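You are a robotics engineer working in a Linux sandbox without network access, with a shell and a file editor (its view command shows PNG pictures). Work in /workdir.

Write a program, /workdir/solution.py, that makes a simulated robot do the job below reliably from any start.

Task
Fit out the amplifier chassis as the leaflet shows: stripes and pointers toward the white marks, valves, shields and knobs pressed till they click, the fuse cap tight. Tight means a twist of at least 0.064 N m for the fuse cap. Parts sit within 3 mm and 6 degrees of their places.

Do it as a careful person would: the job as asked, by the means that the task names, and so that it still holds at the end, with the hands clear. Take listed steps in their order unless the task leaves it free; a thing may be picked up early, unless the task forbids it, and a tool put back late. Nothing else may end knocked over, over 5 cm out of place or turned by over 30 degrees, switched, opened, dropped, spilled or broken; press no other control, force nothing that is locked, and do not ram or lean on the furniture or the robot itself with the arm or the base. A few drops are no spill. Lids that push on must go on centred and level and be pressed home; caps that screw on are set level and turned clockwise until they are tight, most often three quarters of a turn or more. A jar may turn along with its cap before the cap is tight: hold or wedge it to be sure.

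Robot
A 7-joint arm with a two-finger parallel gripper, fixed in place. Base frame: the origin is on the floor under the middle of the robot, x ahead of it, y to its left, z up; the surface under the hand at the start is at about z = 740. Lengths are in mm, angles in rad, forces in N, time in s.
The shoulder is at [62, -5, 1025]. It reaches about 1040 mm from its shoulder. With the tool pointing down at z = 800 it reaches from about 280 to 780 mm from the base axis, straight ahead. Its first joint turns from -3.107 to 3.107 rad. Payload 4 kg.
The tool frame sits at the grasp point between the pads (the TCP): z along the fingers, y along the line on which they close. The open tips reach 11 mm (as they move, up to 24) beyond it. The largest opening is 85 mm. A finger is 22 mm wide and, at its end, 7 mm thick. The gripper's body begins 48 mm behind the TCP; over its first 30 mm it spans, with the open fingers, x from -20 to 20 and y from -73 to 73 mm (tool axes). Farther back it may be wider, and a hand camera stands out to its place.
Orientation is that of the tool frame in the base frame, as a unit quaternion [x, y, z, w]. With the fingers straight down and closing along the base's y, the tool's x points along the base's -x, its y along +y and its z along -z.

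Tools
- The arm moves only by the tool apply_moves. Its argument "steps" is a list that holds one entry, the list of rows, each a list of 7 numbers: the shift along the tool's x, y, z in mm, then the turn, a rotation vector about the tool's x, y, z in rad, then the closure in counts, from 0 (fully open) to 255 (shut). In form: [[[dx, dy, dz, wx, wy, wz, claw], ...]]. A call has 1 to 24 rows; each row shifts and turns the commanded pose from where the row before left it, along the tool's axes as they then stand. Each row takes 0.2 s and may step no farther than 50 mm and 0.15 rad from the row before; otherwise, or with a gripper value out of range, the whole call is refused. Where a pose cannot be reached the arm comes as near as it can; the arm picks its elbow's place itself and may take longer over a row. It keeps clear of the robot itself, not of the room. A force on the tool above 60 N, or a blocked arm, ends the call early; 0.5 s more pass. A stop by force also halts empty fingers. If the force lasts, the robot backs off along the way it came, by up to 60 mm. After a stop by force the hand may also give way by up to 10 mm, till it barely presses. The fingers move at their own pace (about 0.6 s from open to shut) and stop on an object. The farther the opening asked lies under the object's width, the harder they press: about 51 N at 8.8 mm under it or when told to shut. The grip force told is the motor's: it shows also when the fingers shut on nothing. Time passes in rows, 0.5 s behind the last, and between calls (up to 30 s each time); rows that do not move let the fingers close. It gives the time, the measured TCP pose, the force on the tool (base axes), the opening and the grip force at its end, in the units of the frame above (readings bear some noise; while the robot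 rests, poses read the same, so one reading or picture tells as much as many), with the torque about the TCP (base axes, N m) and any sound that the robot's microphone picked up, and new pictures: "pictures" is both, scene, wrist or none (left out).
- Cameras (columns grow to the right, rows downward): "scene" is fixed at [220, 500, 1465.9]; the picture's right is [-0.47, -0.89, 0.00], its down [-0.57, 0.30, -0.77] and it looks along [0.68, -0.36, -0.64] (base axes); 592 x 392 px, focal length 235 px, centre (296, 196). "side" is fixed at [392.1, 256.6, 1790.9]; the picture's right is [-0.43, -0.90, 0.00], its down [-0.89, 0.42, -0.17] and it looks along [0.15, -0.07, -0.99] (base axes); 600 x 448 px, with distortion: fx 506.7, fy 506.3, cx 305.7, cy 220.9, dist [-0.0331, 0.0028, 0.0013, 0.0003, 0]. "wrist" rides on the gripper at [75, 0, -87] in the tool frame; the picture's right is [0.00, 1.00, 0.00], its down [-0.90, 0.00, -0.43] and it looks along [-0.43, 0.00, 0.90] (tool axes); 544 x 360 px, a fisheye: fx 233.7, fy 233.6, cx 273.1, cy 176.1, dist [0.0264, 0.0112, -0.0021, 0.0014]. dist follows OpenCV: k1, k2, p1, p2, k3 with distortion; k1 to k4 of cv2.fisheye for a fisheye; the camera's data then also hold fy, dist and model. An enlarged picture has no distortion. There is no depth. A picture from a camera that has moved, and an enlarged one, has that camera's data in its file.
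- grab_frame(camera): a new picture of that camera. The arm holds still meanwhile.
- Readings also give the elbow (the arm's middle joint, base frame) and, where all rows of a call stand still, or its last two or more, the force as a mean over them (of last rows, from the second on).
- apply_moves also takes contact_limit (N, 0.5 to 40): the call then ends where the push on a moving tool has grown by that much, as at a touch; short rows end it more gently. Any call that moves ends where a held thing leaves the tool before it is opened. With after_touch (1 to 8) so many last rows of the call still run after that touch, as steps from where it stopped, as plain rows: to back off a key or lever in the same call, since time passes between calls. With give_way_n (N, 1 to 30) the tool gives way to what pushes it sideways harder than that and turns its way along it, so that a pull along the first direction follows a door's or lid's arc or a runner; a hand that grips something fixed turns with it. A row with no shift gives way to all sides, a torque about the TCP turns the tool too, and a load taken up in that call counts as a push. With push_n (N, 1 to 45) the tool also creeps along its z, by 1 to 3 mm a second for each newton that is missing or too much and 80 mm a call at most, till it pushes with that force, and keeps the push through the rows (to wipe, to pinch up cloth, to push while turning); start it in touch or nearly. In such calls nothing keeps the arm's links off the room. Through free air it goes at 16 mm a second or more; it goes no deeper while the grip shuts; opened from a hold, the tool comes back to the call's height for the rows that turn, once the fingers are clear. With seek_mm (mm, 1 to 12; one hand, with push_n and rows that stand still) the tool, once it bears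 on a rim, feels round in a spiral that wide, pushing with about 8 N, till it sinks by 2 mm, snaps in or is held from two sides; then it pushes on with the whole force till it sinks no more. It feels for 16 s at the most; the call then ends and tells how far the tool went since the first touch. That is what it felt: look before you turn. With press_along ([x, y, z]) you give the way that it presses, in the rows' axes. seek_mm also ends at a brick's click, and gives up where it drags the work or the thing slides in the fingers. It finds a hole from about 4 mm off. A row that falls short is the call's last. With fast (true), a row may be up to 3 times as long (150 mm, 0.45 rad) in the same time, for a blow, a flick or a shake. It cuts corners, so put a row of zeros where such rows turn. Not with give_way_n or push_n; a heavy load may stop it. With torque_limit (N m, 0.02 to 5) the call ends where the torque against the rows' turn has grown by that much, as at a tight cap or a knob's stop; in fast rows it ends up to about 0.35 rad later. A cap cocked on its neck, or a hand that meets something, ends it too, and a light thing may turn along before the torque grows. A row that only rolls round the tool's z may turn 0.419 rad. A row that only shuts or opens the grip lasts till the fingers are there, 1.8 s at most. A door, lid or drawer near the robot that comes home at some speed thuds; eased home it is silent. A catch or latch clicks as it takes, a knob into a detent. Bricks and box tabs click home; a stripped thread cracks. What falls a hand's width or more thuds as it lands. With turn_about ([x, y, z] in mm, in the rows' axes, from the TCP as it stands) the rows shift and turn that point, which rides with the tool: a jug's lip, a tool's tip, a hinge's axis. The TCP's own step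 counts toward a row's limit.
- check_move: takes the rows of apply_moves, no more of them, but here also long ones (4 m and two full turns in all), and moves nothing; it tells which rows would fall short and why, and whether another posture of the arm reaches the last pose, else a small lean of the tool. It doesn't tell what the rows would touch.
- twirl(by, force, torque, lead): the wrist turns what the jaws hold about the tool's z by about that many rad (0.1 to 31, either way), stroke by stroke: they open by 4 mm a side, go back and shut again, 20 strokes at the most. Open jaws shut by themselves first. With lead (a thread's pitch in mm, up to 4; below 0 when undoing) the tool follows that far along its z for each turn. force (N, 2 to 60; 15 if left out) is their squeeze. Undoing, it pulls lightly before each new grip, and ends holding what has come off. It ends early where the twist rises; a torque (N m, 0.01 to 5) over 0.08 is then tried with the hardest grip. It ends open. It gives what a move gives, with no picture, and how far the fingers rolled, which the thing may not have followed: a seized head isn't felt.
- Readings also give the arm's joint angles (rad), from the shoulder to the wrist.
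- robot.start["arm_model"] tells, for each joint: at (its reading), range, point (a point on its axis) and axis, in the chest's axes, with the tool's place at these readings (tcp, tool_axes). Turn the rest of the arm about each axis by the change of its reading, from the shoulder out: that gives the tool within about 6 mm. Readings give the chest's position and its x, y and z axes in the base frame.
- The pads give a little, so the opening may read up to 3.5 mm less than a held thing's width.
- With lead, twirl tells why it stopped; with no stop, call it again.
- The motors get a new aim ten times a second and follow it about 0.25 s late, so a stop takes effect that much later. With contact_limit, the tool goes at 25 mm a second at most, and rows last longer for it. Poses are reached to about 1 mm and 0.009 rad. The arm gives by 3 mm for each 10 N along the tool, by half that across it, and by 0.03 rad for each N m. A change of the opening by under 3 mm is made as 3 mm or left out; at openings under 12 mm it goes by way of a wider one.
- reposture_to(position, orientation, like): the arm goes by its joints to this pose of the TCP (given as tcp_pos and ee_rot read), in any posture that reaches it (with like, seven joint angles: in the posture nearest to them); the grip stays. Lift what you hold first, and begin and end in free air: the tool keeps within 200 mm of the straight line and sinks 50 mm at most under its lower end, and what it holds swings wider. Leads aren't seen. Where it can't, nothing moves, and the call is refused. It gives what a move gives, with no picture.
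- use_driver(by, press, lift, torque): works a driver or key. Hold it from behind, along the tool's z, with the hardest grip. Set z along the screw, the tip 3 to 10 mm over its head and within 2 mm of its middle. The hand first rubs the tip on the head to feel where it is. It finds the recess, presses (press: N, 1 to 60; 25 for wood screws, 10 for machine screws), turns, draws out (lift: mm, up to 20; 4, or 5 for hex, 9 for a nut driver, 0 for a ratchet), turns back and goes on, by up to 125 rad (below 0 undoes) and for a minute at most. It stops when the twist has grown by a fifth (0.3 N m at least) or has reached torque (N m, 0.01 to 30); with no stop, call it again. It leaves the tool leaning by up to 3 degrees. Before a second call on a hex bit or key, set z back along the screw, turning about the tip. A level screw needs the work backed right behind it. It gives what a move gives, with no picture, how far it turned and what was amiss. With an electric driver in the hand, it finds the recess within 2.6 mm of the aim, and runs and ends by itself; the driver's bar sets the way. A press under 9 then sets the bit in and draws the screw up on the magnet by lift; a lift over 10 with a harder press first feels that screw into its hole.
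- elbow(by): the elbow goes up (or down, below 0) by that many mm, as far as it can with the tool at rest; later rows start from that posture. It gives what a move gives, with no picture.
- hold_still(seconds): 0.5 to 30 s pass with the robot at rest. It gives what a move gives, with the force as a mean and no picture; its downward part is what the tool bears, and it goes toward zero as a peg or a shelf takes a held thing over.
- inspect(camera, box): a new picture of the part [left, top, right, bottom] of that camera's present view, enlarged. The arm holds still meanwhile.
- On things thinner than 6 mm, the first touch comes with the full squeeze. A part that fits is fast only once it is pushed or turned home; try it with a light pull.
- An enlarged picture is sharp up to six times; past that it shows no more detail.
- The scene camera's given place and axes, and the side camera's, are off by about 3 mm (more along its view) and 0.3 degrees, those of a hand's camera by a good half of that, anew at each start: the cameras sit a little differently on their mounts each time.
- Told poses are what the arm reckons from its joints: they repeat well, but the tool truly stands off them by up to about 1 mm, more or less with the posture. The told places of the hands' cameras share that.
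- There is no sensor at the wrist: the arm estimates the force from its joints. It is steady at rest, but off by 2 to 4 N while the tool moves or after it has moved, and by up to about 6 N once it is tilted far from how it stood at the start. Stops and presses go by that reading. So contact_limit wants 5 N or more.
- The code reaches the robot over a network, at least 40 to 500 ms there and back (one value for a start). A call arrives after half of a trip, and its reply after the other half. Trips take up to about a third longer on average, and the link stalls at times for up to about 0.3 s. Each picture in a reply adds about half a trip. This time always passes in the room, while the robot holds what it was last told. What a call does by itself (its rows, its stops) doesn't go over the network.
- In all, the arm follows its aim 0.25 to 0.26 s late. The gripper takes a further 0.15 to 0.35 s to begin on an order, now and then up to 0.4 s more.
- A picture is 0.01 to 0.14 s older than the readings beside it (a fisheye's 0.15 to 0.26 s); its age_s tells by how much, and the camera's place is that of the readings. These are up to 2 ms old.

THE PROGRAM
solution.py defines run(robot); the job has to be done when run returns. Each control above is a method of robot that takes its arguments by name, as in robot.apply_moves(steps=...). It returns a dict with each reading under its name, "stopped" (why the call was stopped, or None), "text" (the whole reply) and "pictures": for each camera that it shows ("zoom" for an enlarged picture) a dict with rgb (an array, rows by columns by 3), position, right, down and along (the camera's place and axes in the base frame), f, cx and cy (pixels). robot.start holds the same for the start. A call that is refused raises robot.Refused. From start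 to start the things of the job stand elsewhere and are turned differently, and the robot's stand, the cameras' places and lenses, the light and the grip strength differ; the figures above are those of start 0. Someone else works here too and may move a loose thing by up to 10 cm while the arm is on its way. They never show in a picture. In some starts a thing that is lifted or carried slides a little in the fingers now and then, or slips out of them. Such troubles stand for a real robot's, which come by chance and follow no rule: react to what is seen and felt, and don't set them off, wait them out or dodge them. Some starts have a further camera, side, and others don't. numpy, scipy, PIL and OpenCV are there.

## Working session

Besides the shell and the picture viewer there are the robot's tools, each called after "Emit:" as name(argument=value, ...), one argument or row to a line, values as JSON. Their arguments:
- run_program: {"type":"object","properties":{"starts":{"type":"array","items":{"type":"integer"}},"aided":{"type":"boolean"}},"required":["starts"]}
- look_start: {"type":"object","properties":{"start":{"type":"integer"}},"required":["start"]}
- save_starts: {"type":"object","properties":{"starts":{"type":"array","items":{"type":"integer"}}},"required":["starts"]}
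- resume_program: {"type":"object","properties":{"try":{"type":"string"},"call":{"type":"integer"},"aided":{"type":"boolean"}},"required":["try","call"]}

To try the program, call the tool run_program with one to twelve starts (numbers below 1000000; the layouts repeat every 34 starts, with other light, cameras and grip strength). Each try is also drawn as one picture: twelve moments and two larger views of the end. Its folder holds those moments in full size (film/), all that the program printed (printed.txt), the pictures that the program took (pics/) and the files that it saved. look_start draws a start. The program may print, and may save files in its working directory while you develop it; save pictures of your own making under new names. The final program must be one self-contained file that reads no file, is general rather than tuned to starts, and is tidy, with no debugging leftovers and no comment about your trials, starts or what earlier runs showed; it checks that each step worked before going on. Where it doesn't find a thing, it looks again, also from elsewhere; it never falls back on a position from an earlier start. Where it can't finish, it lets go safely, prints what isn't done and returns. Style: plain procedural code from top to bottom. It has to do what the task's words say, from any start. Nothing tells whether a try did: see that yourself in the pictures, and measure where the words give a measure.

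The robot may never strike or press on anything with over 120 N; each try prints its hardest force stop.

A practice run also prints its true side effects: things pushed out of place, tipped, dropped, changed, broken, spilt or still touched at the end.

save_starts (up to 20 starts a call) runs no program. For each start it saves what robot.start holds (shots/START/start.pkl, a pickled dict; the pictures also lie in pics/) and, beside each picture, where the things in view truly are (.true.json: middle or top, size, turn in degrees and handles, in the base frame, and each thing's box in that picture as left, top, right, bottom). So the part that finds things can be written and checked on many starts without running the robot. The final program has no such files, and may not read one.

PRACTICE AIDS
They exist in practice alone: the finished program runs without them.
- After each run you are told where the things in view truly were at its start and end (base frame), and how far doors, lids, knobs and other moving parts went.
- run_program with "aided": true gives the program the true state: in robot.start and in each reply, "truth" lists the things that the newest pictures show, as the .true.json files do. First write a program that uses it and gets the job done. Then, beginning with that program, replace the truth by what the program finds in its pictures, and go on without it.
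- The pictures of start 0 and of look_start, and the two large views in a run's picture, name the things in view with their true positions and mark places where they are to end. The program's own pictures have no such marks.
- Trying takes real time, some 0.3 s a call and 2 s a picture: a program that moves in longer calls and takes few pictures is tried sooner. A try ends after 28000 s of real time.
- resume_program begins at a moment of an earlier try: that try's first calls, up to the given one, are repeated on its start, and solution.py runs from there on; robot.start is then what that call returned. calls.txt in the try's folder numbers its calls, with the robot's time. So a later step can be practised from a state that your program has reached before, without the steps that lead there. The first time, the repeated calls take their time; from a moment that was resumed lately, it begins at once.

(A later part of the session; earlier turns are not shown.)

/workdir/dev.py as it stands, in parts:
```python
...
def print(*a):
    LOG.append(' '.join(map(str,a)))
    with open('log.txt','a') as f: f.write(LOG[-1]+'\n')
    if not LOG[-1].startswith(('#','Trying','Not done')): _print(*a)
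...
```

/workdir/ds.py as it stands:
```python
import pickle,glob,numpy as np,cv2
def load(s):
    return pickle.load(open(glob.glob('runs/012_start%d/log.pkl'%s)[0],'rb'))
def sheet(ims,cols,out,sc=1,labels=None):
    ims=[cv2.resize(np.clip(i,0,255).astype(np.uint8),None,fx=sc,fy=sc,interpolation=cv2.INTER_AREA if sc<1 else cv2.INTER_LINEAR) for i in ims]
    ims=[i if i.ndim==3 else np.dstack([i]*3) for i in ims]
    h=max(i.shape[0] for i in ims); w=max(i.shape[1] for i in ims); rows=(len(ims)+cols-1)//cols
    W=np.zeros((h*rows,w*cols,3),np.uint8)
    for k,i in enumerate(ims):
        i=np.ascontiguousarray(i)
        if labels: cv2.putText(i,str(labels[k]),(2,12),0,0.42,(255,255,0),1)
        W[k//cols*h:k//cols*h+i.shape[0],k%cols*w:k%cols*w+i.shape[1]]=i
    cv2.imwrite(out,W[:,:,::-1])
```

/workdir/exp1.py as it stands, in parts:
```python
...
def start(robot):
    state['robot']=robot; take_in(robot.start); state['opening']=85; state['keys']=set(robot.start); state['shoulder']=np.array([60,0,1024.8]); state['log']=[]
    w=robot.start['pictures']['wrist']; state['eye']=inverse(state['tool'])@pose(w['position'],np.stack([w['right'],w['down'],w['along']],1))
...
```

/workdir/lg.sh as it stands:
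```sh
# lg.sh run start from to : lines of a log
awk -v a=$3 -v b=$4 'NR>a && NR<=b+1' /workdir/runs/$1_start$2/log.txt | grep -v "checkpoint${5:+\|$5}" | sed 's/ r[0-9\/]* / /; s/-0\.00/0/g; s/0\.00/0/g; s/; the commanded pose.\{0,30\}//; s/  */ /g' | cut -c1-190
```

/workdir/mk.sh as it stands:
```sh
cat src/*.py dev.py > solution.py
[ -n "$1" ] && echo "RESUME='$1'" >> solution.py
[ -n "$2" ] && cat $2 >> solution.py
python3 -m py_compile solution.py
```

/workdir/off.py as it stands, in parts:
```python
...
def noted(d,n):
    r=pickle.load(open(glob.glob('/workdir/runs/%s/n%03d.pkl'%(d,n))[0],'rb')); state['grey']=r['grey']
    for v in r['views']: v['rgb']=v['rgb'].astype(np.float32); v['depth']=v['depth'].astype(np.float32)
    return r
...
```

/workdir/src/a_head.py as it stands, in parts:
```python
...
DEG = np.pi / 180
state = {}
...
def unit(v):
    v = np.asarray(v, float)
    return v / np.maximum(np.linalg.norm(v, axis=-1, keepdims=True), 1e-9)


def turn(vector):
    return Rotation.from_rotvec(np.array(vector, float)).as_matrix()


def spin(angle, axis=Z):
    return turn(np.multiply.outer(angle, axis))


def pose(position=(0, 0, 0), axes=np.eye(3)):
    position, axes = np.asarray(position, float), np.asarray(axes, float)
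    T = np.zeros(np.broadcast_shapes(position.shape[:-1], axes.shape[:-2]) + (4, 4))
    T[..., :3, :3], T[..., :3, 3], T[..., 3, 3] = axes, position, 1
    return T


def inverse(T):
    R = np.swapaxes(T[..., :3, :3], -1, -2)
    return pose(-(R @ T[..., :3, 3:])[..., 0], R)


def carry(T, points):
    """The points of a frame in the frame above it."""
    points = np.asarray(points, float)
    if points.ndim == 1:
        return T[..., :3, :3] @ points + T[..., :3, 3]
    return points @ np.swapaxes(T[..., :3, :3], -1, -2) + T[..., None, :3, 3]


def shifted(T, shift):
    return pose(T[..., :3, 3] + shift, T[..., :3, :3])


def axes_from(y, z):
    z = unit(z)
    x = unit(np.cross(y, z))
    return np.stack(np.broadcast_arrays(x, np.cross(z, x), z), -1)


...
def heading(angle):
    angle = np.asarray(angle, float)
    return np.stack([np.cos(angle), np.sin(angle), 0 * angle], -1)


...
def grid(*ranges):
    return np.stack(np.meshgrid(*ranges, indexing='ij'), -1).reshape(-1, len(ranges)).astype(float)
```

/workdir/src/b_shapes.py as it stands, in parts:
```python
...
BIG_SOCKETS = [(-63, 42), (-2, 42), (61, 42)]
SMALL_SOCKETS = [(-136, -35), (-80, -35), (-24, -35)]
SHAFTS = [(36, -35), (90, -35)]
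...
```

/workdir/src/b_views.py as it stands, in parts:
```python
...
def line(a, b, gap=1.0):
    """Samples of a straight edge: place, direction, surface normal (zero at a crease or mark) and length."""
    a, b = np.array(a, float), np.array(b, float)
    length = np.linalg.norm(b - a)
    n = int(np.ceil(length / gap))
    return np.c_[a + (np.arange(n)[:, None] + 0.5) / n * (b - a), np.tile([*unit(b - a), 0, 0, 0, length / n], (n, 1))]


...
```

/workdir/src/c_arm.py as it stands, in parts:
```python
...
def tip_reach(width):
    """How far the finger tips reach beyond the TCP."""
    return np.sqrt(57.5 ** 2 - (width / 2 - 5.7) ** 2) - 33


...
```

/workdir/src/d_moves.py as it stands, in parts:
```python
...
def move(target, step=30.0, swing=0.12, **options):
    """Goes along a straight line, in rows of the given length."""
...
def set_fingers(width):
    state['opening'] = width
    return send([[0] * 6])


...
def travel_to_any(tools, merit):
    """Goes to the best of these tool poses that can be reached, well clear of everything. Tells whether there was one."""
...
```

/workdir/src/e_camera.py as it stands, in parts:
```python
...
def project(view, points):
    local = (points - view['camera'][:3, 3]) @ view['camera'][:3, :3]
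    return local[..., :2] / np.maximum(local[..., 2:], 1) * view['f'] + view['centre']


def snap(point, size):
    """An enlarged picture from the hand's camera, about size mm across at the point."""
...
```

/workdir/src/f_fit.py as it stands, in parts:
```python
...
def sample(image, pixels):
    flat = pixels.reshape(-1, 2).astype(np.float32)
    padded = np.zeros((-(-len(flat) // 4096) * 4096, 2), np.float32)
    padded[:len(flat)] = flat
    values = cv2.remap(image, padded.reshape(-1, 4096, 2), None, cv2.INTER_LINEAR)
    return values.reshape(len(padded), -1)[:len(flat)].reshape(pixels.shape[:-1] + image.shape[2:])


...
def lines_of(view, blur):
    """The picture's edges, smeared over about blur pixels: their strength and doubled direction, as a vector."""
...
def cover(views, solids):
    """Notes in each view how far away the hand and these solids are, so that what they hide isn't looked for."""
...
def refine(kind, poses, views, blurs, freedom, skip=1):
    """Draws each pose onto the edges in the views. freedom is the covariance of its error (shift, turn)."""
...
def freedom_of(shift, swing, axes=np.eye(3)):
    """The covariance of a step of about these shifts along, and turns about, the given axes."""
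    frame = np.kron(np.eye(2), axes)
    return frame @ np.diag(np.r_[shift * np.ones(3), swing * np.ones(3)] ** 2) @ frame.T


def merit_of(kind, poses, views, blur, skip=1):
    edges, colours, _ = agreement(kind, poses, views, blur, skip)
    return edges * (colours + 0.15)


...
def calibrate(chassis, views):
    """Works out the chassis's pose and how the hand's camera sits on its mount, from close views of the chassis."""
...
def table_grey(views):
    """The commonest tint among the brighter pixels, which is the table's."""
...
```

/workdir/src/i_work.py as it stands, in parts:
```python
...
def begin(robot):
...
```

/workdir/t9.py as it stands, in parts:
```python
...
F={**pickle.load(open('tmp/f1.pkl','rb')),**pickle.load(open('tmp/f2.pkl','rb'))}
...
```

```bash
cd /workdir; export OMP_NUM_THREADS=1 OPENBLAS_NUM_THREADS=1
grep -h checkpoint runs/020_start153/log.txt | head -3;  grep -h checkpoint runs/020_start139/log.txt | awk '{printf "%s ",$NF}'; echo
python3 - <<'E'
import pstats
p=pstats.Stats('/workdir/runs/020_start139/prof.out'); p.sort_stats('cumtime')
rows=[(v[3],v[2],v[0],k[2]) for k,v in p.stats.items() if 'solution' in k[0]]
for r in sorted(rows,reverse=True)[:32]: print('%.0f %.0f %d %s'%r,end=' | ')
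E
cat > x_cal.py <<'E'
def run(robot):
    begin(robot); out=[]
    def fingers(tag):
        w=state['reply']['gripper_width']
        for side in (1,-1,0):
            v=snap(carry(state['tool'],[0,side*(w/2+3),tip_reach(w)-16]),52 if side else w+45); out.append((tag,side,v))
    fingers('start')
    t=[t for t in robot.start['truth'] if t['name']=='amplifier chassis'][0]
    C=pose([t['centre'][0],t['centre'][1],786.5],spin(t['yaw']*DEG)); state['chassis']['pose']=C
    state['headroom']=270
    move(shifted(state['tool'],60*Z))
    for k in range(8):
        roll,tilt,b=grid([k*45*DEG],np.array([0,12,24,36])*DEG,np.arange(8)*45*DEG).T
        rays=np.sin(tilt)[:,None]*heading(b)+np.cos(tilt)[:,None]*Z
        axes=axes_from(heading(roll),-rays)@spin(11*DEG,Y)
        point=carry(C,[(-60,60)[k%2],0,0])
        tools=pose(point+430*rays-axes@state['eye'][:3,3],axes)
        if travel_to_any(tools,-tilt):
            out.append(('chassis',k,snap(point,250)))
            if k%3==0: fingers('k%d'%k)
    for w in (40,0):
        set_fingers(w); fingers('w%d'%w)
    for _,_,v in out: v['rgb']=v['rgb'].astype(np.uint8)
    pickle.dump(dict(out=out,C=C,eye=state['eye']),open('cal.pkl','wb')); _print(len(out))
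E
sh mk.sh "" x_cal.py
```

```text
#28 c98 t250 r258/39 checkpoint 519
#37 c122 t288 r298/41 checkpoint 519
#40 c131 t307 r314/43 checkpoint 519
462 462 462 462 462 462 462 462 462 462 462 462 462 462 
1154 0 1 run | 1027 0 533 f | 958 0 1 work | 914 0 12 advance | 756 0 11 carry_out | 488 0 250 send | 439 0 95 travel | 432 0 156 swing_to | 419 0 7 install | 367 0 71 look | 319 0 15 examine | 298 0 71 travel_to_any | 291 0 10 enter | 266 0 17 look_round | 246 0 2 sweep | 230 0 15 close_views | 228 0 157 move | 195 0 1 survey | 175 0 11 pick | 166 0 156 <genexpr> | 163 0 4 put_down | 151 0 24 go_near | 139 0 11 reach_for | 110 0 10 press | 107 0 110 snap | 106 0 1 hunt | 73 0 7 read_stripe | 61 0 22 settle | 61 0 35 set_fingers | 56 0 12 approach | 51 0 29 withdraw | 44 0 2 free_the_hand | 
```

Emit:
run_program(
  starts=[136,139,143,144,148,153],
  aided=true,
)

```text
start 136: the program ran to its end; ended at 65 s after 39 calls; force stops 0; side effects: none; picture: runs/021_start136/film.png
truly, at the start (base frame, mm): amplifier chassis middle [658.0, 188.0, 789.0], turned -92.0 degrees; power valve middle [660.0, 442.0, 793.0], turned -90.0 degrees; power valve middle [617.0, 375.0, 755.0], turned -94.0 degrees; rectifier valve middle [728.0, 442.0, 800.0], turned -90.0 degrees; preamp valve middle [660.0, 508.0, 783.0], turned -90.0 degrees; valve shield middle [621.0, -39.0, 761.0], turned 109.0 degrees; preamp valve middle [670.0, 382.0, 764.0], turned -110.0 degrees; valve shield middle [540.0, -104.0, 760.0], turned 180.0 degrees; preamp valve middle [592.0, 442.0, 783.0], turned -90.0 degrees; valve shield middle [757.0, -40.0, 761.0], turned 18.0 degrees; pointer knob middle [531.0, -153.0, 752.0], turned -123.0 degrees; pointer knob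 middle [654.0, -165.0, 752.0], turned -23.0 degrees; fuse cap middle [747.0, -162.0, 749.0], turned 66.0 degrees; shield board middle [660.0, -85.0, 749.0], turned -90.0 degrees
truly, at the end (base frame, mm): amplifier chassis middle [658.0, 188.0, 789.0], turned -92.0 degrees; cartridge fuse middle [580.0, -52.0, 764.0], turned -90.0 degrees; power valve middle [660.0, 442.0, 793.0], turned -90.0 degrees; power valve middle [617.0, 375.0, 755.0], turned -94.0 degrees; rectifier valve middle [728.0, 442.0, 800.0], turned -90.0 degrees; preamp valve middle [660.0, 508.0, 783.0], turned -90.0 degrees; valve shield middle [621.0, -39.0, 761.0], turned 109.0 degrees; preamp valve middle [670.0, 382.0, 764.0], turned -110.0 degrees; valve shield middle [540.0, -104.0, 760.0], turned 180.0 degrees; preamp valve middle [592.0, 442.0, 783.0], turned -90.0 degrees; valve shield middle [757.0, -40.0, 761.0], turned 18.0 degrees; pointer knob middle [531.0, -153.0, 752.0], turned -123.0 degrees; pointer knob middle [654.0, -165.0, 752.0], turned -23.0 degrees; fuse cap middle [747.0, -162.0, 749.0], turned 66.0 degrees; shield board middle [660.0, -85.0, 749.0], turned -90.0 degrees; amplifier leaflet middle [898.0, 229.0, 873.0], turned -89.0 degrees
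26

start 139: the program ran to its end; ended at 56 s after 39 calls; force stops 0; side effects: none; picture: runs/021_start139/film.png
truly, at the start (base frame, mm): amplifier chassis middle [640.0, 55.0, 789.0], turned 90.0 degrees; power valve middle [640.0, -192.0, 793.0], turned 90.0 degrees; power valve middle [572.0, -258.0, 793.0], turned 90.0 degrees; rectifier valve middle [572.0, -192.0, 800.0], turned 90.0 degrees; preamp valve middle [592.0, -135.0, 750.0], turned 69.0 degrees; valve shield middle [674.0, 344.0, 761.0], turned 163.0 degrees; preamp valve middle [708.0, -258.0, 783.0], turned 90.0 degrees; valve shield middle [770.0, 474.0, 754.0], turned -125.0 degrees; preamp valve middle [708.0, -192.0, 783.0], turned 90.0 degrees; valve shield middle [631.0, 396.0, 761.0], turned 82.0 degrees; pointer knob middle [578.0, 397.0, 758.0], turned 167.0 degrees; pointer knob middle [529.0, 375.0, 758.0], turned -125.0 degrees; fuse cap middle [772.0, 340.0, 749.0], turned 93.0 degrees
truly, at the end (base frame, mm): amplifier chassis middle [640.0, 55.0, 789.0], turned 90.0 degrees; power valve middle [640.0, -192.0, 793.0], turned 90.0 degrees; power valve middle [572.0, -258.0, 793.0], turned 90.0 degrees; rectifier valve middle [572.0, -192.0, 800.0], turned 90.0 degrees; preamp valve middle [592.0, -135.0, 750.0], turned 69.0 degrees; valve shield middle [674.0, 344.0, 761.0], turned 163.0 degrees; preamp valve middle [708.0, -258.0, 783.0], turned 90.0 degrees; valve shield middle [770.0, 474.0, 754.0], turned -125.0 degrees; preamp valve middle [708.0, -192.0, 783.0], turned 90.0 degrees; valve shield middle [631.0, 396.0, 761.0], turned 82.0 degrees; pointer knob middle [578.0, 397.0, 758.0], turned 167.0 degrees; pointer knob middle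 [529.0, 375.0, 758.0], turned -125.0 degrees; fuse cap middle [772.0, 340.0, 749.0], turned 93.0 degrees; amplifier leaflet middle [380.0, 94.0, 873.0], turned 90.0 degrees
26

start 143: the program ran to its end; ended at 61 s after 39 calls; force stops 0; side effects: none; picture: runs/021_start143/film.png
truly, at the start (base frame, mm): amplifier chassis middle [573.0, 67.0, 789.0], turned -88.0 degrees; power valve middle [618.0, 281.0, 755.0], turned 114.0 degrees; power valve middle [678.0, 408.0, 793.0], turned -90.0 degrees; rectifier valve middle [678.0, 342.0, 800.0], turned -90.0 degrees; preamp valve middle [565.0, 294.0, 750.0], turned -173.0 degrees; valve shield middle [660.0, -164.0, 761.0], turned -61.0 degrees; preamp valve middle [542.0, 408.0, 783.0], turned -90.0 degrees; valve shield middle [833.0, -300.0, 754.0], turned -19.0 degrees; preamp valve middle [542.0, 342.0, 783.0], turned -90.0 degrees; valve shield middle [537.0, -264.0, 759.0], turned -90.0 degrees; pointer knob middle [584.0, -140.0, 758.0], turned -129.0 degrees; pointer knob middle [567.0, -201.0, 758.0], turned 68.0 degrees; fuse cap middle [522.0, -194.0, 757.0], turned -28.0 degrees; shield board middle [610.0, -185.0, 749.0], turned -90.0 degrees
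truly, at the end (base frame, mm): amplifier chassis middle [573.0, 67.0, 789.0], turned -88.0 degrees; cartridge fuse middle [530.0, -152.0, 764.0], turned -90.0 degrees; power valve middle [618.0, 281.0, 755.0], turned 114.0 degrees; power valve middle [678.0, 408.0, 793.0], turned -90.0 degrees; rectifier valve middle [678.0, 342.0, 800.0], turned -90.0 degrees; preamp valve middle [565.0, 294.0, 750.0], turned -173.0 degrees; valve shield middle [660.0, -164.0, 761.0], turned -61.0 degrees; preamp valve middle [542.0, 408.0, 783.0], turned -90.0 degrees; valve shield middle [833.0, -300.0, 754.0], turned -19.0 degrees; preamp valve middle [542.0, 342.0, 783.0], turned -90.0 degrees; valve shield middle [537.0, -264.0, 759.0], turned -90.0 degrees; pointer knob middle [584.0, -140.0, 758.0], turned -129.0 degrees; pointer knob middle [567.0, -201.0, 758.0], turned 68.0 degrees; fuse cap middle [522.0, -194.0, 757.0], turned -28.0 degrees; shield board middle [610.0, -185.0, 749.0], turned -90.0 degrees; amplifier leaflet middle [831.0, 131.0, 873.0], turned -91.0 degrees
26

start 144: the program ran to its end; ended at 45 s after 38 calls; force stops 0; side effects: none; picture: runs/021_start144/film.png
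truly, at the start (base frame, mm): amplifier chassis middle [573.0, 105.0, 789.0], turned -91.0 degrees; cartridge fuse middle [531.0, -148.0, 764.0], turned -94.0 degrees; power valve middle [610.0, 342.0, 793.0], turned -90.0 degrees; power valve middle [678.0, 408.0, 793.0], turned -90.0 degrees; rectifier valve middle [678.0, 342.0, 800.0], turned -90.0 degrees; preamp valve middle [610.0, 408.0, 783.0], turned -90.0 degrees; valve shield middle [682.0, -114.0, 759.0], turned 86.0 degrees; preamp valve middle [542.0, 408.0, 783.0], turned -90.0 degrees; valve shield middle [619.0, -109.0, 759.0], turned 86.0 degrees; preamp valve middle [542.0, 342.0, 783.0], turned -90.0 degrees; valve shield middle [703.0, -361.0, 754.0], turned 133.0 degrees; pointer knob middle [695.0, -169.0, 758.0], turned 39.0 degrees; pointer knob middle [706.0, -226.0, 758.0], turned 44.0 degrees; fuse cap middle [563.0, -122.0, 757.0], turned 180.0 degrees; amplifier leaflet middle [847.0, 71.0, 873.0], turned -91.0 degrees; valve rack middle [610.0, 375.0, 750.0], turned -90.0 degrees
truly, at the end (base frame, mm): amplifier chassis middle [573.0, 105.0, 789.0], turned -91.0 degrees; power valve middle [610.0, 342.0, 793.0], turned -90.0 degrees; power valve middle [678.0, 408.0, 793.0], turned -90.0 degrees; rectifier valve middle [678.0, 342.0, 800.0], turned -90.0 degrees; preamp valve middle [610.0, 408.0, 783.0], turned -90.0 degrees; valve shield middle [682.0, -114.0, 759.0], turned 86.0 degrees; preamp valve middle [542.0, 408.0, 783.0], turned -90.0 degrees; valve shield middle [619.0, -109.0, 759.0], turned 86.0 degrees; preamp valve middle [542.0, 342.0, 783.0], turned -90.0 degrees; valve shield middle [703.0, -361.0, 754.0], turned 133.0 degrees; pointer knob middle [695.0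, -169.0, 758.0], turned 39.0 degrees; pointer knob middle [706.0, -226.0, 758.0], turned 44.0 degrees; fuse cap middle [563.0, -122.0, 757.0], turned 180.0 degrees; shield board middle [609.0, -186.0, 749.0], turned -94.0 degrees; amplifier leaflet middle [847.0, 71.0, 873.0], turned -91.0 degrees
26

start 148: the program ran to its end; ended at 56 s after 39 calls; force stops 0; side effects: none; picture: runs/021_start148/film.png
truly, at the start (base frame, mm): amplifier chassis middle [515.0, -462.0, 789.0], turned 132.0 degrees; power valve middle [317.0, -588.0, 793.0], turned 45.0 degrees; power valve middle [222.0, -587.0, 793.0], turned 45.0 degrees; rectifier valve middle [269.0, -540.0, 800.0], turned 45.0 degrees; preamp valve middle [369.0, -545.0, 750.0], turned 17.0 degrees; valve shield middle [610.0, -152.0, 761.0], turned 146.0 degrees; preamp valve middle [318.0, -683.0, 783.0], turned 45.0 degrees; valve shield middle [662.0, -94.0, 761.0], turned 45.0 degrees; preamp valve middle [365.0, -636.0, 783.0], turned 45.0 degrees; valve shield middle [621.0, -227.0, 761.0], turned -150.0 degrees; pointer knob middle [633.0, -293.0, 748.0], turned -145.0 degrees; pointer knob middle [737.0, -215.0, 758.0], turned 75.0 degrees; fuse cap middle [829.0, -260.0, 749.0], turned -28.0 degrees; amplifier leaflet middle [248.0, -300.0, 873.0], turned 45.0 degrees; valve rack middle [293.0, -612.0, 750.0], turned 45.0 degrees
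truly, at the end (base frame, mm): amplifier chassis middle [515.0, -462.0, 789.0], turned 132.0 degrees; cartridge fuse middle [723.0, -296.0, 764.0], turned 45.0 degrees; power valve middle [317.0, -588.0, 793.0], turned 45.0 degrees; power valve middle [222.0, -587.0, 793.0], turned 45.0 degrees; rectifier valve middle [269.0, -540.0, 800.0], turned 45.0 degrees; preamp valve middle [369.0, -545.0, 750.0], turned 17.0 degrees; valve shield middle [610.0, -152.0, 761.0], turned 146.0 degrees; preamp valve middle [318.0, -683.0, 783.0], turned 45.0 degrees; valve shield middle [662.0, -94.0, 761.0], turned 45.0 degrees; preamp valve middle [365.0, -636.0, 783.0], turned 45.0 degrees; valve shield middle [621.0, -227.0, 761.0], turned -150.0 degrees; pointer knob middle [633.0, -293.0, 748.0], turned -145.0 degrees; pointer knob middle [737.0, -215.0, 758.0], turned 75.0 degrees; fuse cap middle [829.0, -260.0, 749.0], turned -28.0 degrees; amplifier leaflet middle [248.0, -300.0, 873.0], turned 45.0 degrees
26

start 153: the program ran to its end; ended at 54 s after 38 calls; force stops 0; side effects: none; picture: runs/021_start153/film.png
truly, at the start (base frame, mm): amplifier chassis middle [588.0, 98.0, 789.0], turned -96.0 degrees; power valve middle [610.0, 342.0, 793.0], turned -90.0 degrees; power valve middle [678.0, 408.0, 793.0], turned -90.0 degrees; rectifier valve middle [678.0, 342.0, 800.0], turned -90.0 degrees; preamp valve middle [610.0, 408.0, 783.0], turned -90.0 degrees; valve shield middle [500.0, -361.0, 754.0], turned -123.0 degrees; preamp valve middle [542.0, 408.0, 783.0], turned -90.0 degrees; valve shield middle [695.0, -218.0, 780.0], turned -90.0 degrees; preamp valve middle [542.0, 342.0, 783.0], turned -90.0 degrees; valve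 shield middle [539.0, -324.0, 754.0], turned -144.0 degrees; pointer knob middle [654.0, -159.0, 758.0], turned -21.0 degrees; pointer knob middle [605.0, -150.0, 758.0], turned -105.0 degrees; fuse cap middle [561.0, -171.0, 757.0], turned 12.0 degrees; valve rack middle [610.0, 375.0, 750.0], turned -90.0 degrees
truly, at the end (base frame, mm): amplifier chassis middle [588.0, 98.0, 789.0], turned -96.0 degrees; power valve middle [610.0, 342.0, 793.0], turned -90.0 degrees; power valve middle [678.0, 408.0, 793.0], turned -90.0 degrees; rectifier valve middle [678.0, 342.0, 800.0], turned -90.0 degrees; preamp valve middle [610.0, 408.0, 783.0], turned -90.0 degrees; valve shield middle [500.0, -361.0, 754.0], turned -123.0 degrees; preamp valve middle [542.0, 408.0, 783.0], turned -90.0 degrees; valve shield middle [695.0, -218.0, 780.0], turned -90.0 degrees; preamp valve middle [542.0, 342.0, 783.0], turned -90.0 degrees; valve shield middle [539.0, -324.0, 754.0], turned -144.0 degrees; pointer knob middle [654.0, -159.0, 758.0], turned -21.0 degrees; pointer knob middle [605.0, -150.0, 758.0], turned -105.0 degrees; fuse cap middle [561.0, -171.0, 757.0], turned 12.0 degrees; shield board middle [610.0, -185.0, 749.0], turned -90.0 degrees
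26
```

```bash
cd /workdir; export OMP_NUM_THREADS=1 OPENBLAS_NUM_THREADS=1; cat > t20.py <<'E'
exec(open('off.py').read())
D=pickle.load(open('runs/021_start144/cal.pkl','rb'))
T=[]
for tag,side,v in D['out']:
    if (tag,side) in (('start',1),('start',0),('k3',-1),('w40',1),('w40',0),('w0',0)):
        im=v['rgb'].astype(np.float32); im=np.ascontiguousarray((255*np.clip(im/np.percentile(im,99.5),0,1)**.6).astype(np.uint8))
        w=v['width']; tip=tip_reach(w)
        for s in (1,-1):
            for x in (11,-11):
                for y in (0,7):
                    for z in (0,37.5):
                        p=project(v,carry(v['tool'],[x,s*(w/2+y),tip-z])); cv2.circle(im,tuple(int(q*8) for q in p),16,(255,0,0) if x>0 else (0,0,255),-1,cv2.LINE_AA,3)
        T.append(im[:,:,::-1]); print(tag,side,w,v['f'])
cv2.imwrite('tmp/v.png',np.vstack([np.hstack(T[:3]),np.hstack(T[3:])]))
E
python3 t20.py
```

```text
start 1 85.1 962.3
start 0 85.1 369.2
k3 -1 85.1 956.9
w40 1 39.7 1156.7
w40 0 39.7 692.5
w0 0 0.0 1379.3
```

View /workdir/tmp/v.png

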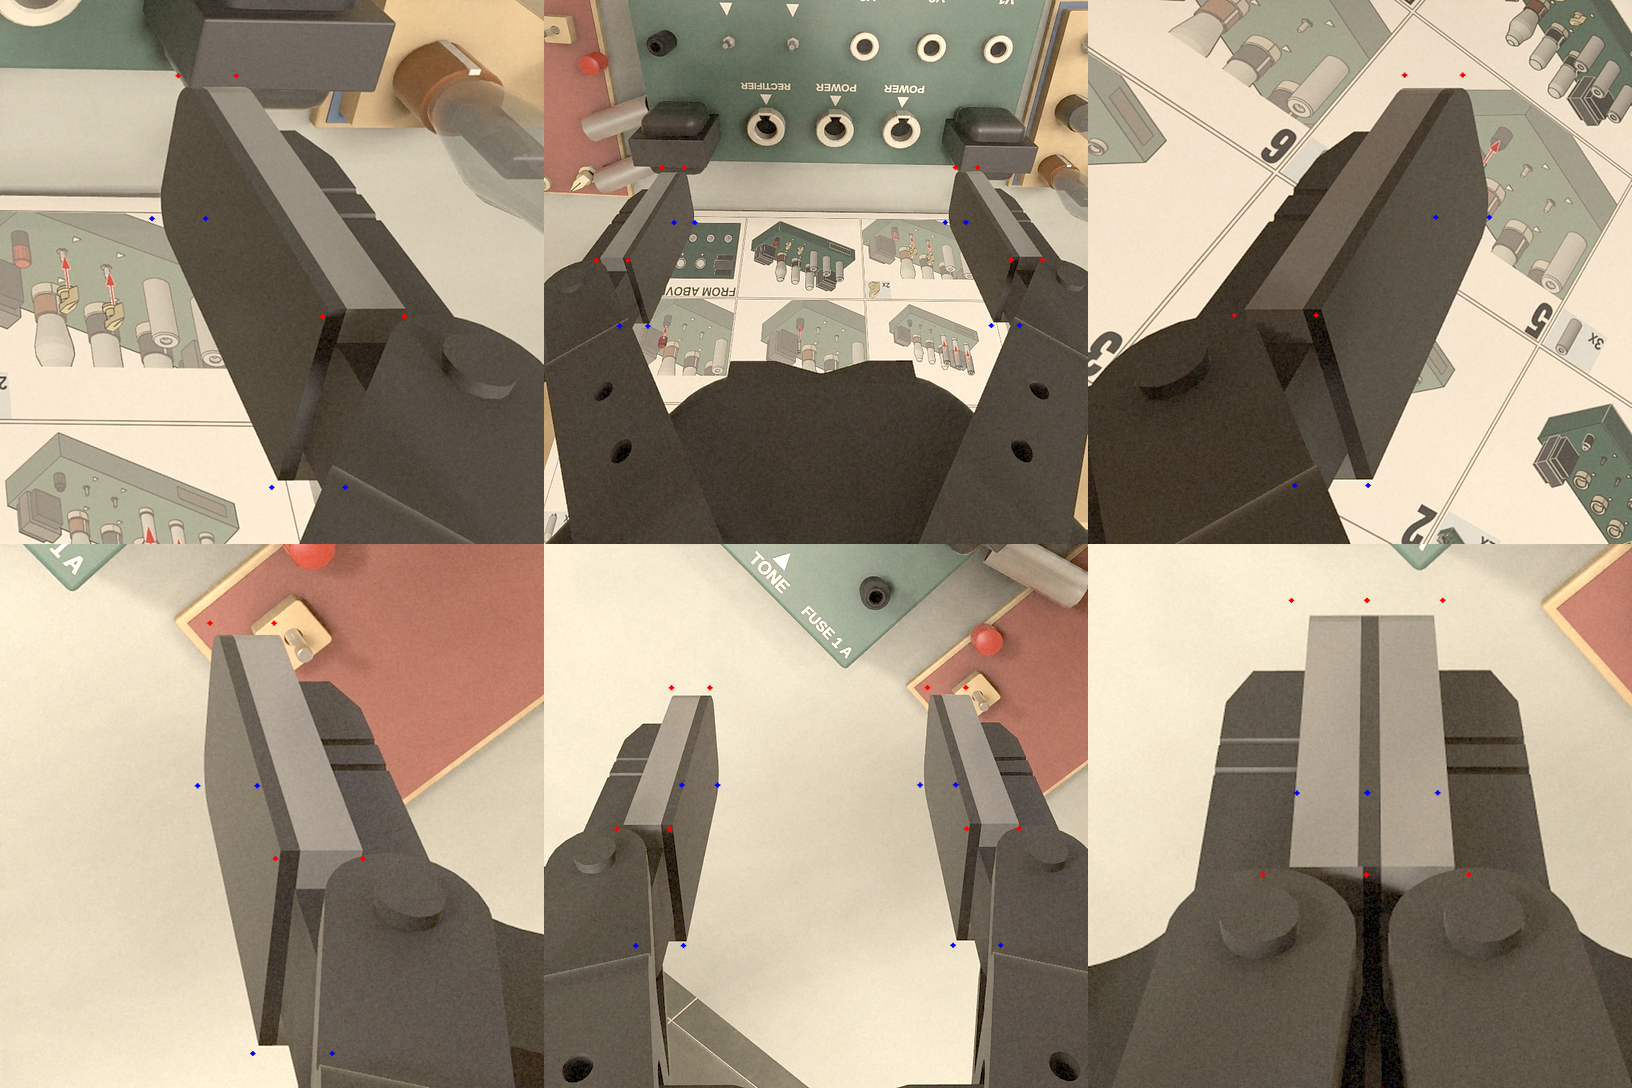

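```bash
cd /workdir; export OMP_NUM_THREADS=1 OPENBLAS_NUM_THREADS=1; cat > t21.py <<'E'
exec(open('off.py').read())
S=[136,139,143,144,148,153]; R={}
for s in S:
    D=pickle.load(open('runs/021_start%d/cal.pkl'%s,'rb')); state['eye']=D['eye']
    for _,_,v in D['out']: v['rgb']=v['rgb'].astype(np.float32)
    V=[v for t,_,v in D['out'] if t=='chassis']; state['grey']=table_grey(V); cover(V,[])
    ch=dict(kind='chassis',pose=D['C']); state['eye_fix']=np.eye(4)
    n=calibrate(ch,V); F=state['eye_fix']
    sight=[]
    for view in V:
        own=refine('chassis',D['C'][None],[view],[4,4,3,3,2,2,1.4,1,1,.7,.5,.5,.4,.4],freedom_of(5,.03))
        sight.append((view['told'],inverse(view['camera'])@own[0]))
    res=[(inverse(ch['pose'])@told@F@T)[:3,3] for told,T in sight]
    print(s,n,F[:3,3],Rotation.from_matrix(F[:3,:3]).as_rotvec()/DEG,(ch['pose']-D['C'])[:3,3],D['C'][:2,3],'rms',np.std(res,0))
    R[s]=dict(F=F,sight=sight,C=D['C'],eye=D['eye'],fing=[(t,sd,v) for t,sd,v in D['out'] if t!='chassis'])
    print('   eye',D['eye'][:3,3],D['eye'][:3,2])
pickle.dump(R,open('tmp/cal.pkl','wb'))
E
python3 t21.py
```

```text
136 8 [-1.76 -0.4  -1.75] [ 0.08 -0.14 -0.04] [-0.46 -0.53  0.01] [658. 188.] rms [0.23 0.14 0.47]
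   eye [ 75.43  -0.67 -86.95] [-0.43 -0.    0.9 ]
139 8 [-1.04  1.93  1.41] [-0.05 -0.13 -0.  ] [ 0.31 -0.26  0.52] [640.  55.] rms [0.17 0.25 0.57]
   eye [ 74.3   0.1 -86.8] [-0.43 -0.    0.9 ]
143 8 [-0.14 -0.75  1.73] [-0.03 -0.04  0.03] [0.03 0.03 0.11] [573.  67.] rms [0.23 0.24 0.46]
   eye [ 75.33   0.4  -87.05] [-0.43 -0.    0.9 ]
144 8 [ 0.5   0.32 -0.07] [ 0.06 -0.02  0.22] [0.84 1.53 0.31] [573. 105.] rms [0.42 0.41 0.47]
   eye [ 74.53   0.3  -86.95] [-0.43  0.    0.9 ]
148 8 [ 0.98 -0.04 -2.31] [-0.07  0.05 -0.13] [ 0.81  1.26 -0.04] [ 515. -462.] rms [0.18 0.17 0.35]
   eye [ 74.9   0.6 -87.2] [-0.43  0.    0.9 ]
153 8 [-0.57  1.6  -0.19] [-0.03  0.    0.21] [-1.57  1.15  0.11] [588.  98.] rms [0.23 0.21 0.5 ]
   eye [ 75.4    0.45 -86.9 ] [-0.43  0.    0.9 ]
```

```bash
cd /workdir; export OMP_NUM_THREADS=1 OPENBLAS_NUM_THREADS=1; cat > t22.py <<'E'
exec(open('off.py').read())
R=pickle.load(open('tmp/cal.pkl','rb'))
def flines(w,g):
    a0,a1,a2,zr,zf,xh=g; tip=tip_reach(w); L=[]
    for s in (1,-1):
        P=lambda x,y,z:(x,s*(w/2+y),tip-z)
        L+=[line(P(xh,a1,zr-1),P(xh,a1,zf+1)),line(P(xh,a2,zr-1),P(xh,a2,zf+1)),line(P(-xh,a0,zr-1),P(-xh,a0,zf+4)),
            line(P(xh-1,a0,zr),P(1-xh,a0,zr)),line(P(xh,a1+.4,zr),P(xh,a2-.4,zr),.4),line(P(xh,a1,zf),P(xh,a2-.4,zf),.4),line(P(-xh,a0+.4,zr),P(-xh,a0+3,zr),.4)]
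    return L
def observe(v,F,g,rng):
    cam=v['told']@F; out=[]
    logs=np.log(cv2.GaussianBlur(v['rgb'],(0,0),1.)+20).mean(2)
    for i,l in enumerate(flines(v['width'],g)):
        p=project(dict(v,camera=cam),carry(v['tool'],l[:,:3]))
        if p.min()<12 or p.max()>532: continue
        d=unit(p[-1]-p[0]); n=np.array([-d[1],d[0]]); st=np.arange(-rng,rng+.01,.25)
        for part in np.array_split(np.arange(len(p)),2 if len(p)>15 else 1):
            prof=np.median(abs(sample(logs,p[part]+(st[:,None,None]+.7)*n)-sample(logs,p[part]+(st[:,None,None]-.7)*n)),1)
            k=np.argmax(prof*(1-.5*(st/rng)**2))
            if prof[k]>.02 and 0<k<len(st)-1: out.append((i,part,p[part].mean(0)+st[k]*n,n))
    return out
def resid(v,F,g,obs):
    L=flines(v['width'],g); cam=v['told']@F
    return np.array([(project(dict(v,camera=cam),carry(v['tool'],L[i][np.minimum(part,len(L[i])-1),:3])).mean(0)-q)@n*115/v['f'] for i,part,q,n in obs])
fix=lambda x:pose(x[:3],turn(x[3:6]/200))
g=np.array([.4,1.6,6.8,36.8,2.4,11.]); xs={}
for s in R:
    V=[v for t,sd,v in R[s]['fing'] if v['width']>80 and sd]; R[s]['V']=V
    # coarse start
    best=[]
    for dx,dy,dz in grid(np.arange(-3,3.1,.5),np.arange(-3,3.1,.5),np.arange(-3,3.1,1.5)):
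        sc=0
        for v in V[:2]:
            if 'mag' not in v: v['mag']=np.linalg.norm(lines_of(v,2)[0],axis=2); v['pts']=carry(inverse(v['told'])@v['tool'],np.vstack(flines(v['width'],g))[:,:3])
            l=v['pts']-(dx,dy,dz); sc+=sample(v['mag'],l[:,:2]/l[:,2:]*v['f']+v['centre']).mean()
        best.append((sc,dx,dy,dz))
    xs[s]=np.r_[max(best)[1:],0,0,0]
for it,rng in enumerate((6,5,4,3,3)):
    obs={s:[observe(v,fix(xs[s]),g,rng) for v in R[s]['V']] for s in R}
    def mis(p):
        gg=np.r_[p[:5],11]; r=[]
        for k,s in enumerate(R):
            x=p[5+6*k:11+6*k]
            r+=[resid(v,fix(x),gg,o)/.1 for v,o in zip(R[s]['V'],obs[s])]+[(x[:3]-R[s]['F'][:3,3])/.6,x[3:]/.5]
        return np.concatenate(r)
    sol=optimize.least_squares(mis,np.r_[g[:5],np.concatenate([xs[s] for s in R])],loss='soft_l1',diff_step=None,x_scale=1.,max_nfev=8)
    g=np.r_[sol.x[:5],11]
    for k,s in enumerate(R): xs[s]=sol.x[5+6*k:11+6*k]
print(g,np.median(abs(sol.fun))*.1)
for s in R:
    F=fix(xs[s]); print(s,'fing',xs[s][:3],xs[s][3:]/200/DEG,'chas',R[s]['F'][:3,3],Rotation.from_matrix(R[s]['F'][:3,:3]).as_rotvec()/DEG,'diff',xs[s][:3]-R[s]['F'][:3,3],'eye-nom',(R[s]['eye'][:3,3]-(75,0,-87))@R[s]['eye'][:3,:3])
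    R[s]['FF']=F; del R[s]['V'],R[s]['fing']
pickle.dump(R,open('tmp/cal2.pkl','wb'))
E
time python3 t22.py
```

```text
[ 0.36  1.94  7.05 36.98  2.71 11.  ] 0.023453865465513903
136 fing [-1.59 -0.22 -1.77] [ 0.17 -0.06 -0.01] chas [-1.76 -0.4  -1.75] [ 0.08 -0.14 -0.04] diff [ 0.17  0.18 -0.02] eye-nom [-0.67 -0.41 -0.14]
139 fing [-0.1   0.56  1.72] [-0.11 -0.18  0.03] chas [-1.04  1.93  1.41] [-0.05 -0.13 -0.  ] diff [ 0.94 -1.37  0.31] eye-nom [0.1  0.55 0.48]
143 fing [-0.29 -0.88  1.54] [-0.09  0.01  0.07] chas [-0.14 -0.75  1.73] [-0.03 -0.04  0.03] diff [-0.15 -0.13 -0.18] eye-nom [ 0.4  -0.27 -0.19]
144 fing [-0.21  0.31 -0.26] [ 0.14 -0.09  0.12] chas [ 0.5   0.32 -0.07] [ 0.06 -0.02  0.22] diff [-0.71 -0.01 -0.19] eye-nom [0.3  0.41 0.25]
148 fing [ 0.48 -0.49 -2.71] [ 0.06 -0.01 -0.24] chas [ 0.98 -0.04 -2.31] [-0.07  0.05 -0.13] diff [-0.5  -0.45 -0.4 ] eye-nom [ 0.6   0.18 -0.14]
153 fing [-2.64  1.72 -0.11] [0.01 0.14 0.31] chas [-0.57  1.6  -0.19] [-0.03  0.    0.21] diff [-2.07  0.12  0.08] eye-nom [ 0.45 -0.4  -0.08]
real	0m47.250s
user	0m45.741s
sys	0m0.395s
```

```bash
cd /workdir; export OMP_NUM_THREADS=1 OPENBLAS_NUM_THREADS=1; cat > t23.py <<'E'
src=open('t22.py').read(); exec(src[:src.index('g=np.array([.4')])
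R2=pickle.load(open('tmp/cal2.pkl','rb')); g=np.array([.36,1.94,7.05,36.98,2.71,11.])
marks=np.array([(*at,8) for at in BIG_SOCKETS+SMALL_SOCKETS+SHAFTS])
obs={};V={}
for s in R:
    V[s]=[v for t,sd,v in R[s]['fing'] if v['width']>80 and sd]; obs[s]=[observe(v,R2[s]['FF'],g,3) for v in V[s]]
def fr(s,F,g): return np.concatenate([resid(v,F,g,o) for v,o in zip(V[s],obs[s])])
def cr(s,F,y):
    C=R[s]['C']@pose(y[:3],turn(y[3:]/200))
    return np.array([carry(inverse(told@F)@C,marks)-carry(T,marks) for told,T in R[s]['sight']])
for s in R:
    F=R2[s]['FF']; x0=np.r_[F[:3,3],Rotation.from_matrix(F[:3,:3]).as_rotvec()*200]
    a=optimize.least_squares(lambda x:np.r_[fr(s,fix(x),g)/.05,x[3:]/3],x0,loss='soft_l1').x
    b=optimize.least_squares(lambda x:np.r_[(cr(s,fix(x),x[6:])*(3,3,1.5)/8**.5).ravel(),x[3:6]/3],np.r_[x0,np.zeros(6)]).x
    c=optimize.least_squares(lambda x:np.r_[fr(s,fix(x),g)/.1,(cr(s,fix(x),x[6:])*(3,3,1.5)/8**.5).ravel(),x[3:6]/3],np.r_[x0,np.zeros(6)],loss='soft_l1').x
    print(s,'F',a[:3],a[3:]/200/DEG,'| C',b[:3],b[3:6]/200/DEG,'| both',c[:3],c[3:6]/200/DEG)
    print('     fres',np.median(abs(fr(s,fix(a),g))).round(3),np.median(abs(fr(s,fix(c),g))).round(3),'cres',np.sqrt((cr(s,fix(b),b[6:])**2).mean((0,1))),np.sqrt((cr(s,fix(c),c[6:])**2).mean((0,1))))
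    R2[s]['FB']=fix(c); R2[s]['FC']=fix(b); R2[s]['FF']=fix(a)
pickle.dump(R2,open('tmp/cal3.pkl','wb'))
E
time python3 t23.py
```

```text
136 F [-1.51 -0.17 -1.79] [ 0.21 -0.1  -0.  ] | C [-1.43 -0.48 -1.03] [ 0.11 -0.19 -0.02] | both [-1.25 -0.36 -1.74] [ 0.1  -0.22  0.03]
     fres 0.027 0.034 cres [0.18 0.2  0.49] [0.21 0.21 0.5 ]
139 F [0.07 0.61 1.69] [-0.09 -0.26  0.05] | C [-0.02  2.48  1.63] [ 0.03 -0.27 -0.02] | both [0.17 0.38 1.76] [-0.23 -0.31  0.07]
     fres 0.019 0.029 cres [0.21 0.3  0.53] [0.22 0.34 0.61]
143 F [-0.29 -0.9   1.54] [-0.1   0.    0.07] | C [ 0.48 -1.44  2.9 ] [-0.07 -0.12  0.06] | both [-0.18 -0.82  1.52] [-0.05 -0.04  0.08]
     fres 0.006 0.015 cres [0.16 0.19 0.56] [0.17 0.24 0.58]
144 F [-0.2   0.35 -0.28] [ 0.16 -0.09  0.13] | C [0.51 0.51 0.43] [ 0.11 -0.04  0.32] | both [-0.77  0.13 -0.21] [0.04 0.17 0.07]
     fres 0.017 0.029 cres [0.37 0.39 0.51] [0.47 0.45 0.58]
148 F [ 0.38 -0.47 -2.73] [ 0.07  0.04 -0.26] | C [ 1.13 -1.   -2.22] [-0.19  0.05 -0.2 ] | both [-0.   -0.91 -2.59] [-0.18  0.21 -0.3 ]
     fres 0.019 0.037 cres [0.19 0.21 0.34] [0.28 0.21 0.37]
153 F [-2.72  1.75 -0.12] [0.03 0.17 0.3 ] | C [-1.43  1.43  0.71] [-0.01  0.09  0.34] | both [-3.03  1.68 -0.09] [-0.01  0.32  0.27]
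     fres 0.011 0.018 cres [0.18 0.13 0.54] [0.19 0.18 0.62]
real	0m5.556s
user	0m4.918s
sys	0m0.376s
```

```bash
cd /workdir; export OMP_NUM_THREADS=1 OPENBLAS_NUM_THREADS=1; cat > t24.py <<'E'
exec(open('off.py').read())
R2=pickle.load(open('tmp/cal3.pkl','rb'))
import re
for s in (153,139,144,148):
    L=open('runs/020_start%d/log.txt'%s).read().split('\n')
    ns=[int(l.split()[0][1:]) for l in L if ' examine ' in l and float(l.split()[6])>.15][:12]
    tot={}
    for n in ns:
        r=noted('020_start%d'%s,n); old=inverse(r['views'][0]['told'])@r['views'][0]['camera']
        for name,F in (('old',old),('FF',R2[s]['FF']),('FC',R2[s]['FC']),('FB',R2[s]['FB'])):
            for v in r['views']: v['camera']=v['told']@F
            P=refine(r['kind'],r['pose'][None],r['views'],[2,1.5,1,1,.7,.5,.4,.4],freedom_of(3,.1))
            tot.setdefault(name,[]).append(merit_of(r['kind'],P,r['views'],.4)[0])
    print(s,{k:round(float(np.mean(v)),3) for k,v in tot.items()},np.array(tot['old'])[:8],np.array(tot['FB'])[:8])
E
time python3 t24.py
```

```text
153 {'old': 0.333, 'FF': 0.408, 'FC': 0.376, 'FB': 0.422} [0.49 0.52 0.29 0.47 0.49 0.24 0.27 0.34] [0.56 0.51 0.55 0.68 0.54 0.35 0.38 0.38]
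139 {'old': 0.348, 'FF': 0.352, 'FC': 0.388, 'FB': 0.367} [0.3  0.4  0.28 0.35 0.27 0.44 0.33 0.28] [0.34 0.31 0.38 0.36 0.32 0.48 0.22 0.32]
144 {'old': 0.475, 'FF': 0.406, 'FC': 0.468, 'FB': 0.455} [0.52 0.56 0.43 0.42 0.53 0.48 0.32 0.41] [0.52 0.52 0.39 0.4  0.46 0.49 0.31 0.38]
148 {'old': 0.467, 'FF': 0.386, 'FC': 0.481, 'FB': 0.439} [0.56 0.56 0.38 0.56 0.53 0.57 0.36 0.26] [0.7  0.34 0.4  0.44 0.51 0.35 0.43 0.29]
real	0m23.843s
user	0m22.421s
sys	0m0.798s
```

```bash
cd /workdir; sh lg.sh 020 143 96 135 'stripe' | cut -c1-170
```

```text
#96 c241 t495 still there power 0.73 0.60 <371.2 308.0 739.8 z(0 0 1.00) yaw179.3>
#97 c247 t504 gripped power 28.70 28.60
#98 c252 t515 grip power [0.45 0.52 0.52] 0 44.14 <-0.6 0.5 -0.5 z(0.01 0 1.00) yaw0.0> <614.4 70.5 826.2 z(0 0 1.00) yaw-88.2>
#99 c253 t515 chassis [0.65] [0.48] [-0.44 -0.01 0.04] <573.1 66.9 786.3 z(0 0 1.00) yaw-88.2>
#100 c256 t520 touched 10.38
#101 c257 t521 lean 12 [-0.1 1.7 -0.3] [-0.1, 3.0, 8.5] 
#102 c258 t522 lean 20 [-0.2 1.6 -0.3] [-0.3, 1.4, 14.7] 
#103 c259 t524 lean 28 [-0.5 1.5 -1.6] [0.5, 1.7, 18.6] 
#104 c260 t525 lean 36 [ 0.2 1.2 -3.4] [1.3, 1.2, 25.1] 
#105 c261 t526 lean 36 [ 0.3 1.2 -3.4] [0.3, 1.3, 27.6] 
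#106 c262 t527 lean 44 [ 0.2 1.2 -3.4] [-0.1, 1.0, 33.5] 
#107 c263 t529 lean 52 [ 0.4 1.5 -3.5] [0.8, 1.0, 39.3] 
#108 c264 t530 lean 60 [ 0.7 2.1 -3.9] [1.1, 1.8, 43.4] 
#109 c265 t531 lean 68 [ 1.3 6.6 -7.8] [2.7, 5.2, 41.5] 
#110 c266 t532 lean 68 [ 1.6 8.5 -10.4] [3.9, 7.5, 42.9] 
#111 c267 t534 lean 68 [ 1.8 8.3 -13.1] [3.3, 9.9, 44.2] 
#112 c268 t535 lean 68 [ 1.5 7.6 -18. ] [2.7, 7.9, 41.4] 
#113 c270 t536 grip power [0.17 0.17 0.21] 2 31.99 <3.4 -0.7 3.7 z(-0.21 0.05 0.98) yaw0.3> <616.5 75.3 785.9 z(0.04 0.19 0.98) yaw-87.8>
#114 c270 t536 height False <-5.1 2.0 -0.5 z(-0.19 0.04 0.98) yaw0.3>
#115 c272 t539 grip power [0.07 0.43 0.29] 1 33.15 <7.7 -2.0 7.1 z(-0.05 0.01 1.00) yaw0.0> <613.5 62.9 880.9 z(0.06 0.25 0.97) yaw-88.1>
#116 c273 t539 chassis [0.67] [0.64] [-0.19 0.01 0.07] <573.1 66.7 786.3 z(0 0 1.00) yaw-88.2>
#117 c278 t547 touched 10.46
#118 c279 t565 sought 10.08 None [0.9, 1.6, -0.1]
#119 c281 t567 lean 12 [ 0.3 -0.1 -0.2] [1.7, 3.2, 10.9] 
#120 c282 t568 lean 20 [ 0.2 -0.1 -0.4] [0.3, 1.4, 15.3] 
#121 c283 t570 lean 28 [ 0. -0.2 -0.4] [0.1, 1.9, 20.9] 
#122 c285 t571 grip power [0.25 0.18 0.18] 0 33.54 <0.9 -0.3 0.5 z(0 0 1.00) yaw-0.0> <615.1 70.5 797.1 z(0 0.02 1.00) yaw-84.2>
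#123 c285 t571 height False <-0.7 0.6 10.4 z(-0.01 0 1.00) yaw4.0>
#124 c287 t573 grip power [0.34 0.38 0.37] 0 33.75 <0.1 -0.0 0.1 z(0 0 1.00) yaw0.0> <615.5 68.5 827.0 z(0 0.02 1.00) yaw-84.3>
#125 c288 t573 chassis [0.61] [0.43] [-0.35 0.06 0.04] <573.1 66.8 786.3 z(0 0 1.00) yaw-88.2>
#126 c293 t580 touched 5.79
#127 c294 t581 lean 12 [-0.4 -0.2 -0.3] [1.7, 1.7, 8.8] 
#128 c295 t582 lean 20 [-0.2 -0.4 -3.8] [3.6, 2.4, 7.7] snap
#129 c296 t583 height True <-0.3 0.5 2.0 z(0.01 -0.01 1.00) yaw-0.1>
#132 c299 t587 plan preamp 2.19 0,32 <0.0 5.9 41.5 z(0 -0.26 -0.97) yaw90.0> -136,-35
#133 c303 t600 still there preamp 0.38 0.60 <542.7 342.1 752.2 z(-0.01 0.01 1.00) yaw-108.0>
#134 c309 t608 gripped preamp 20.40 20.80
#135 c312 t612 grip preamp [0.27 0.25 0.27] 0 48.83 <0.2 0.2 0.0 z(0 0 1.00) yaw0.0> <533.6 201.5 826.6 z(0 0.01 1.00) yaw-88.0>
```

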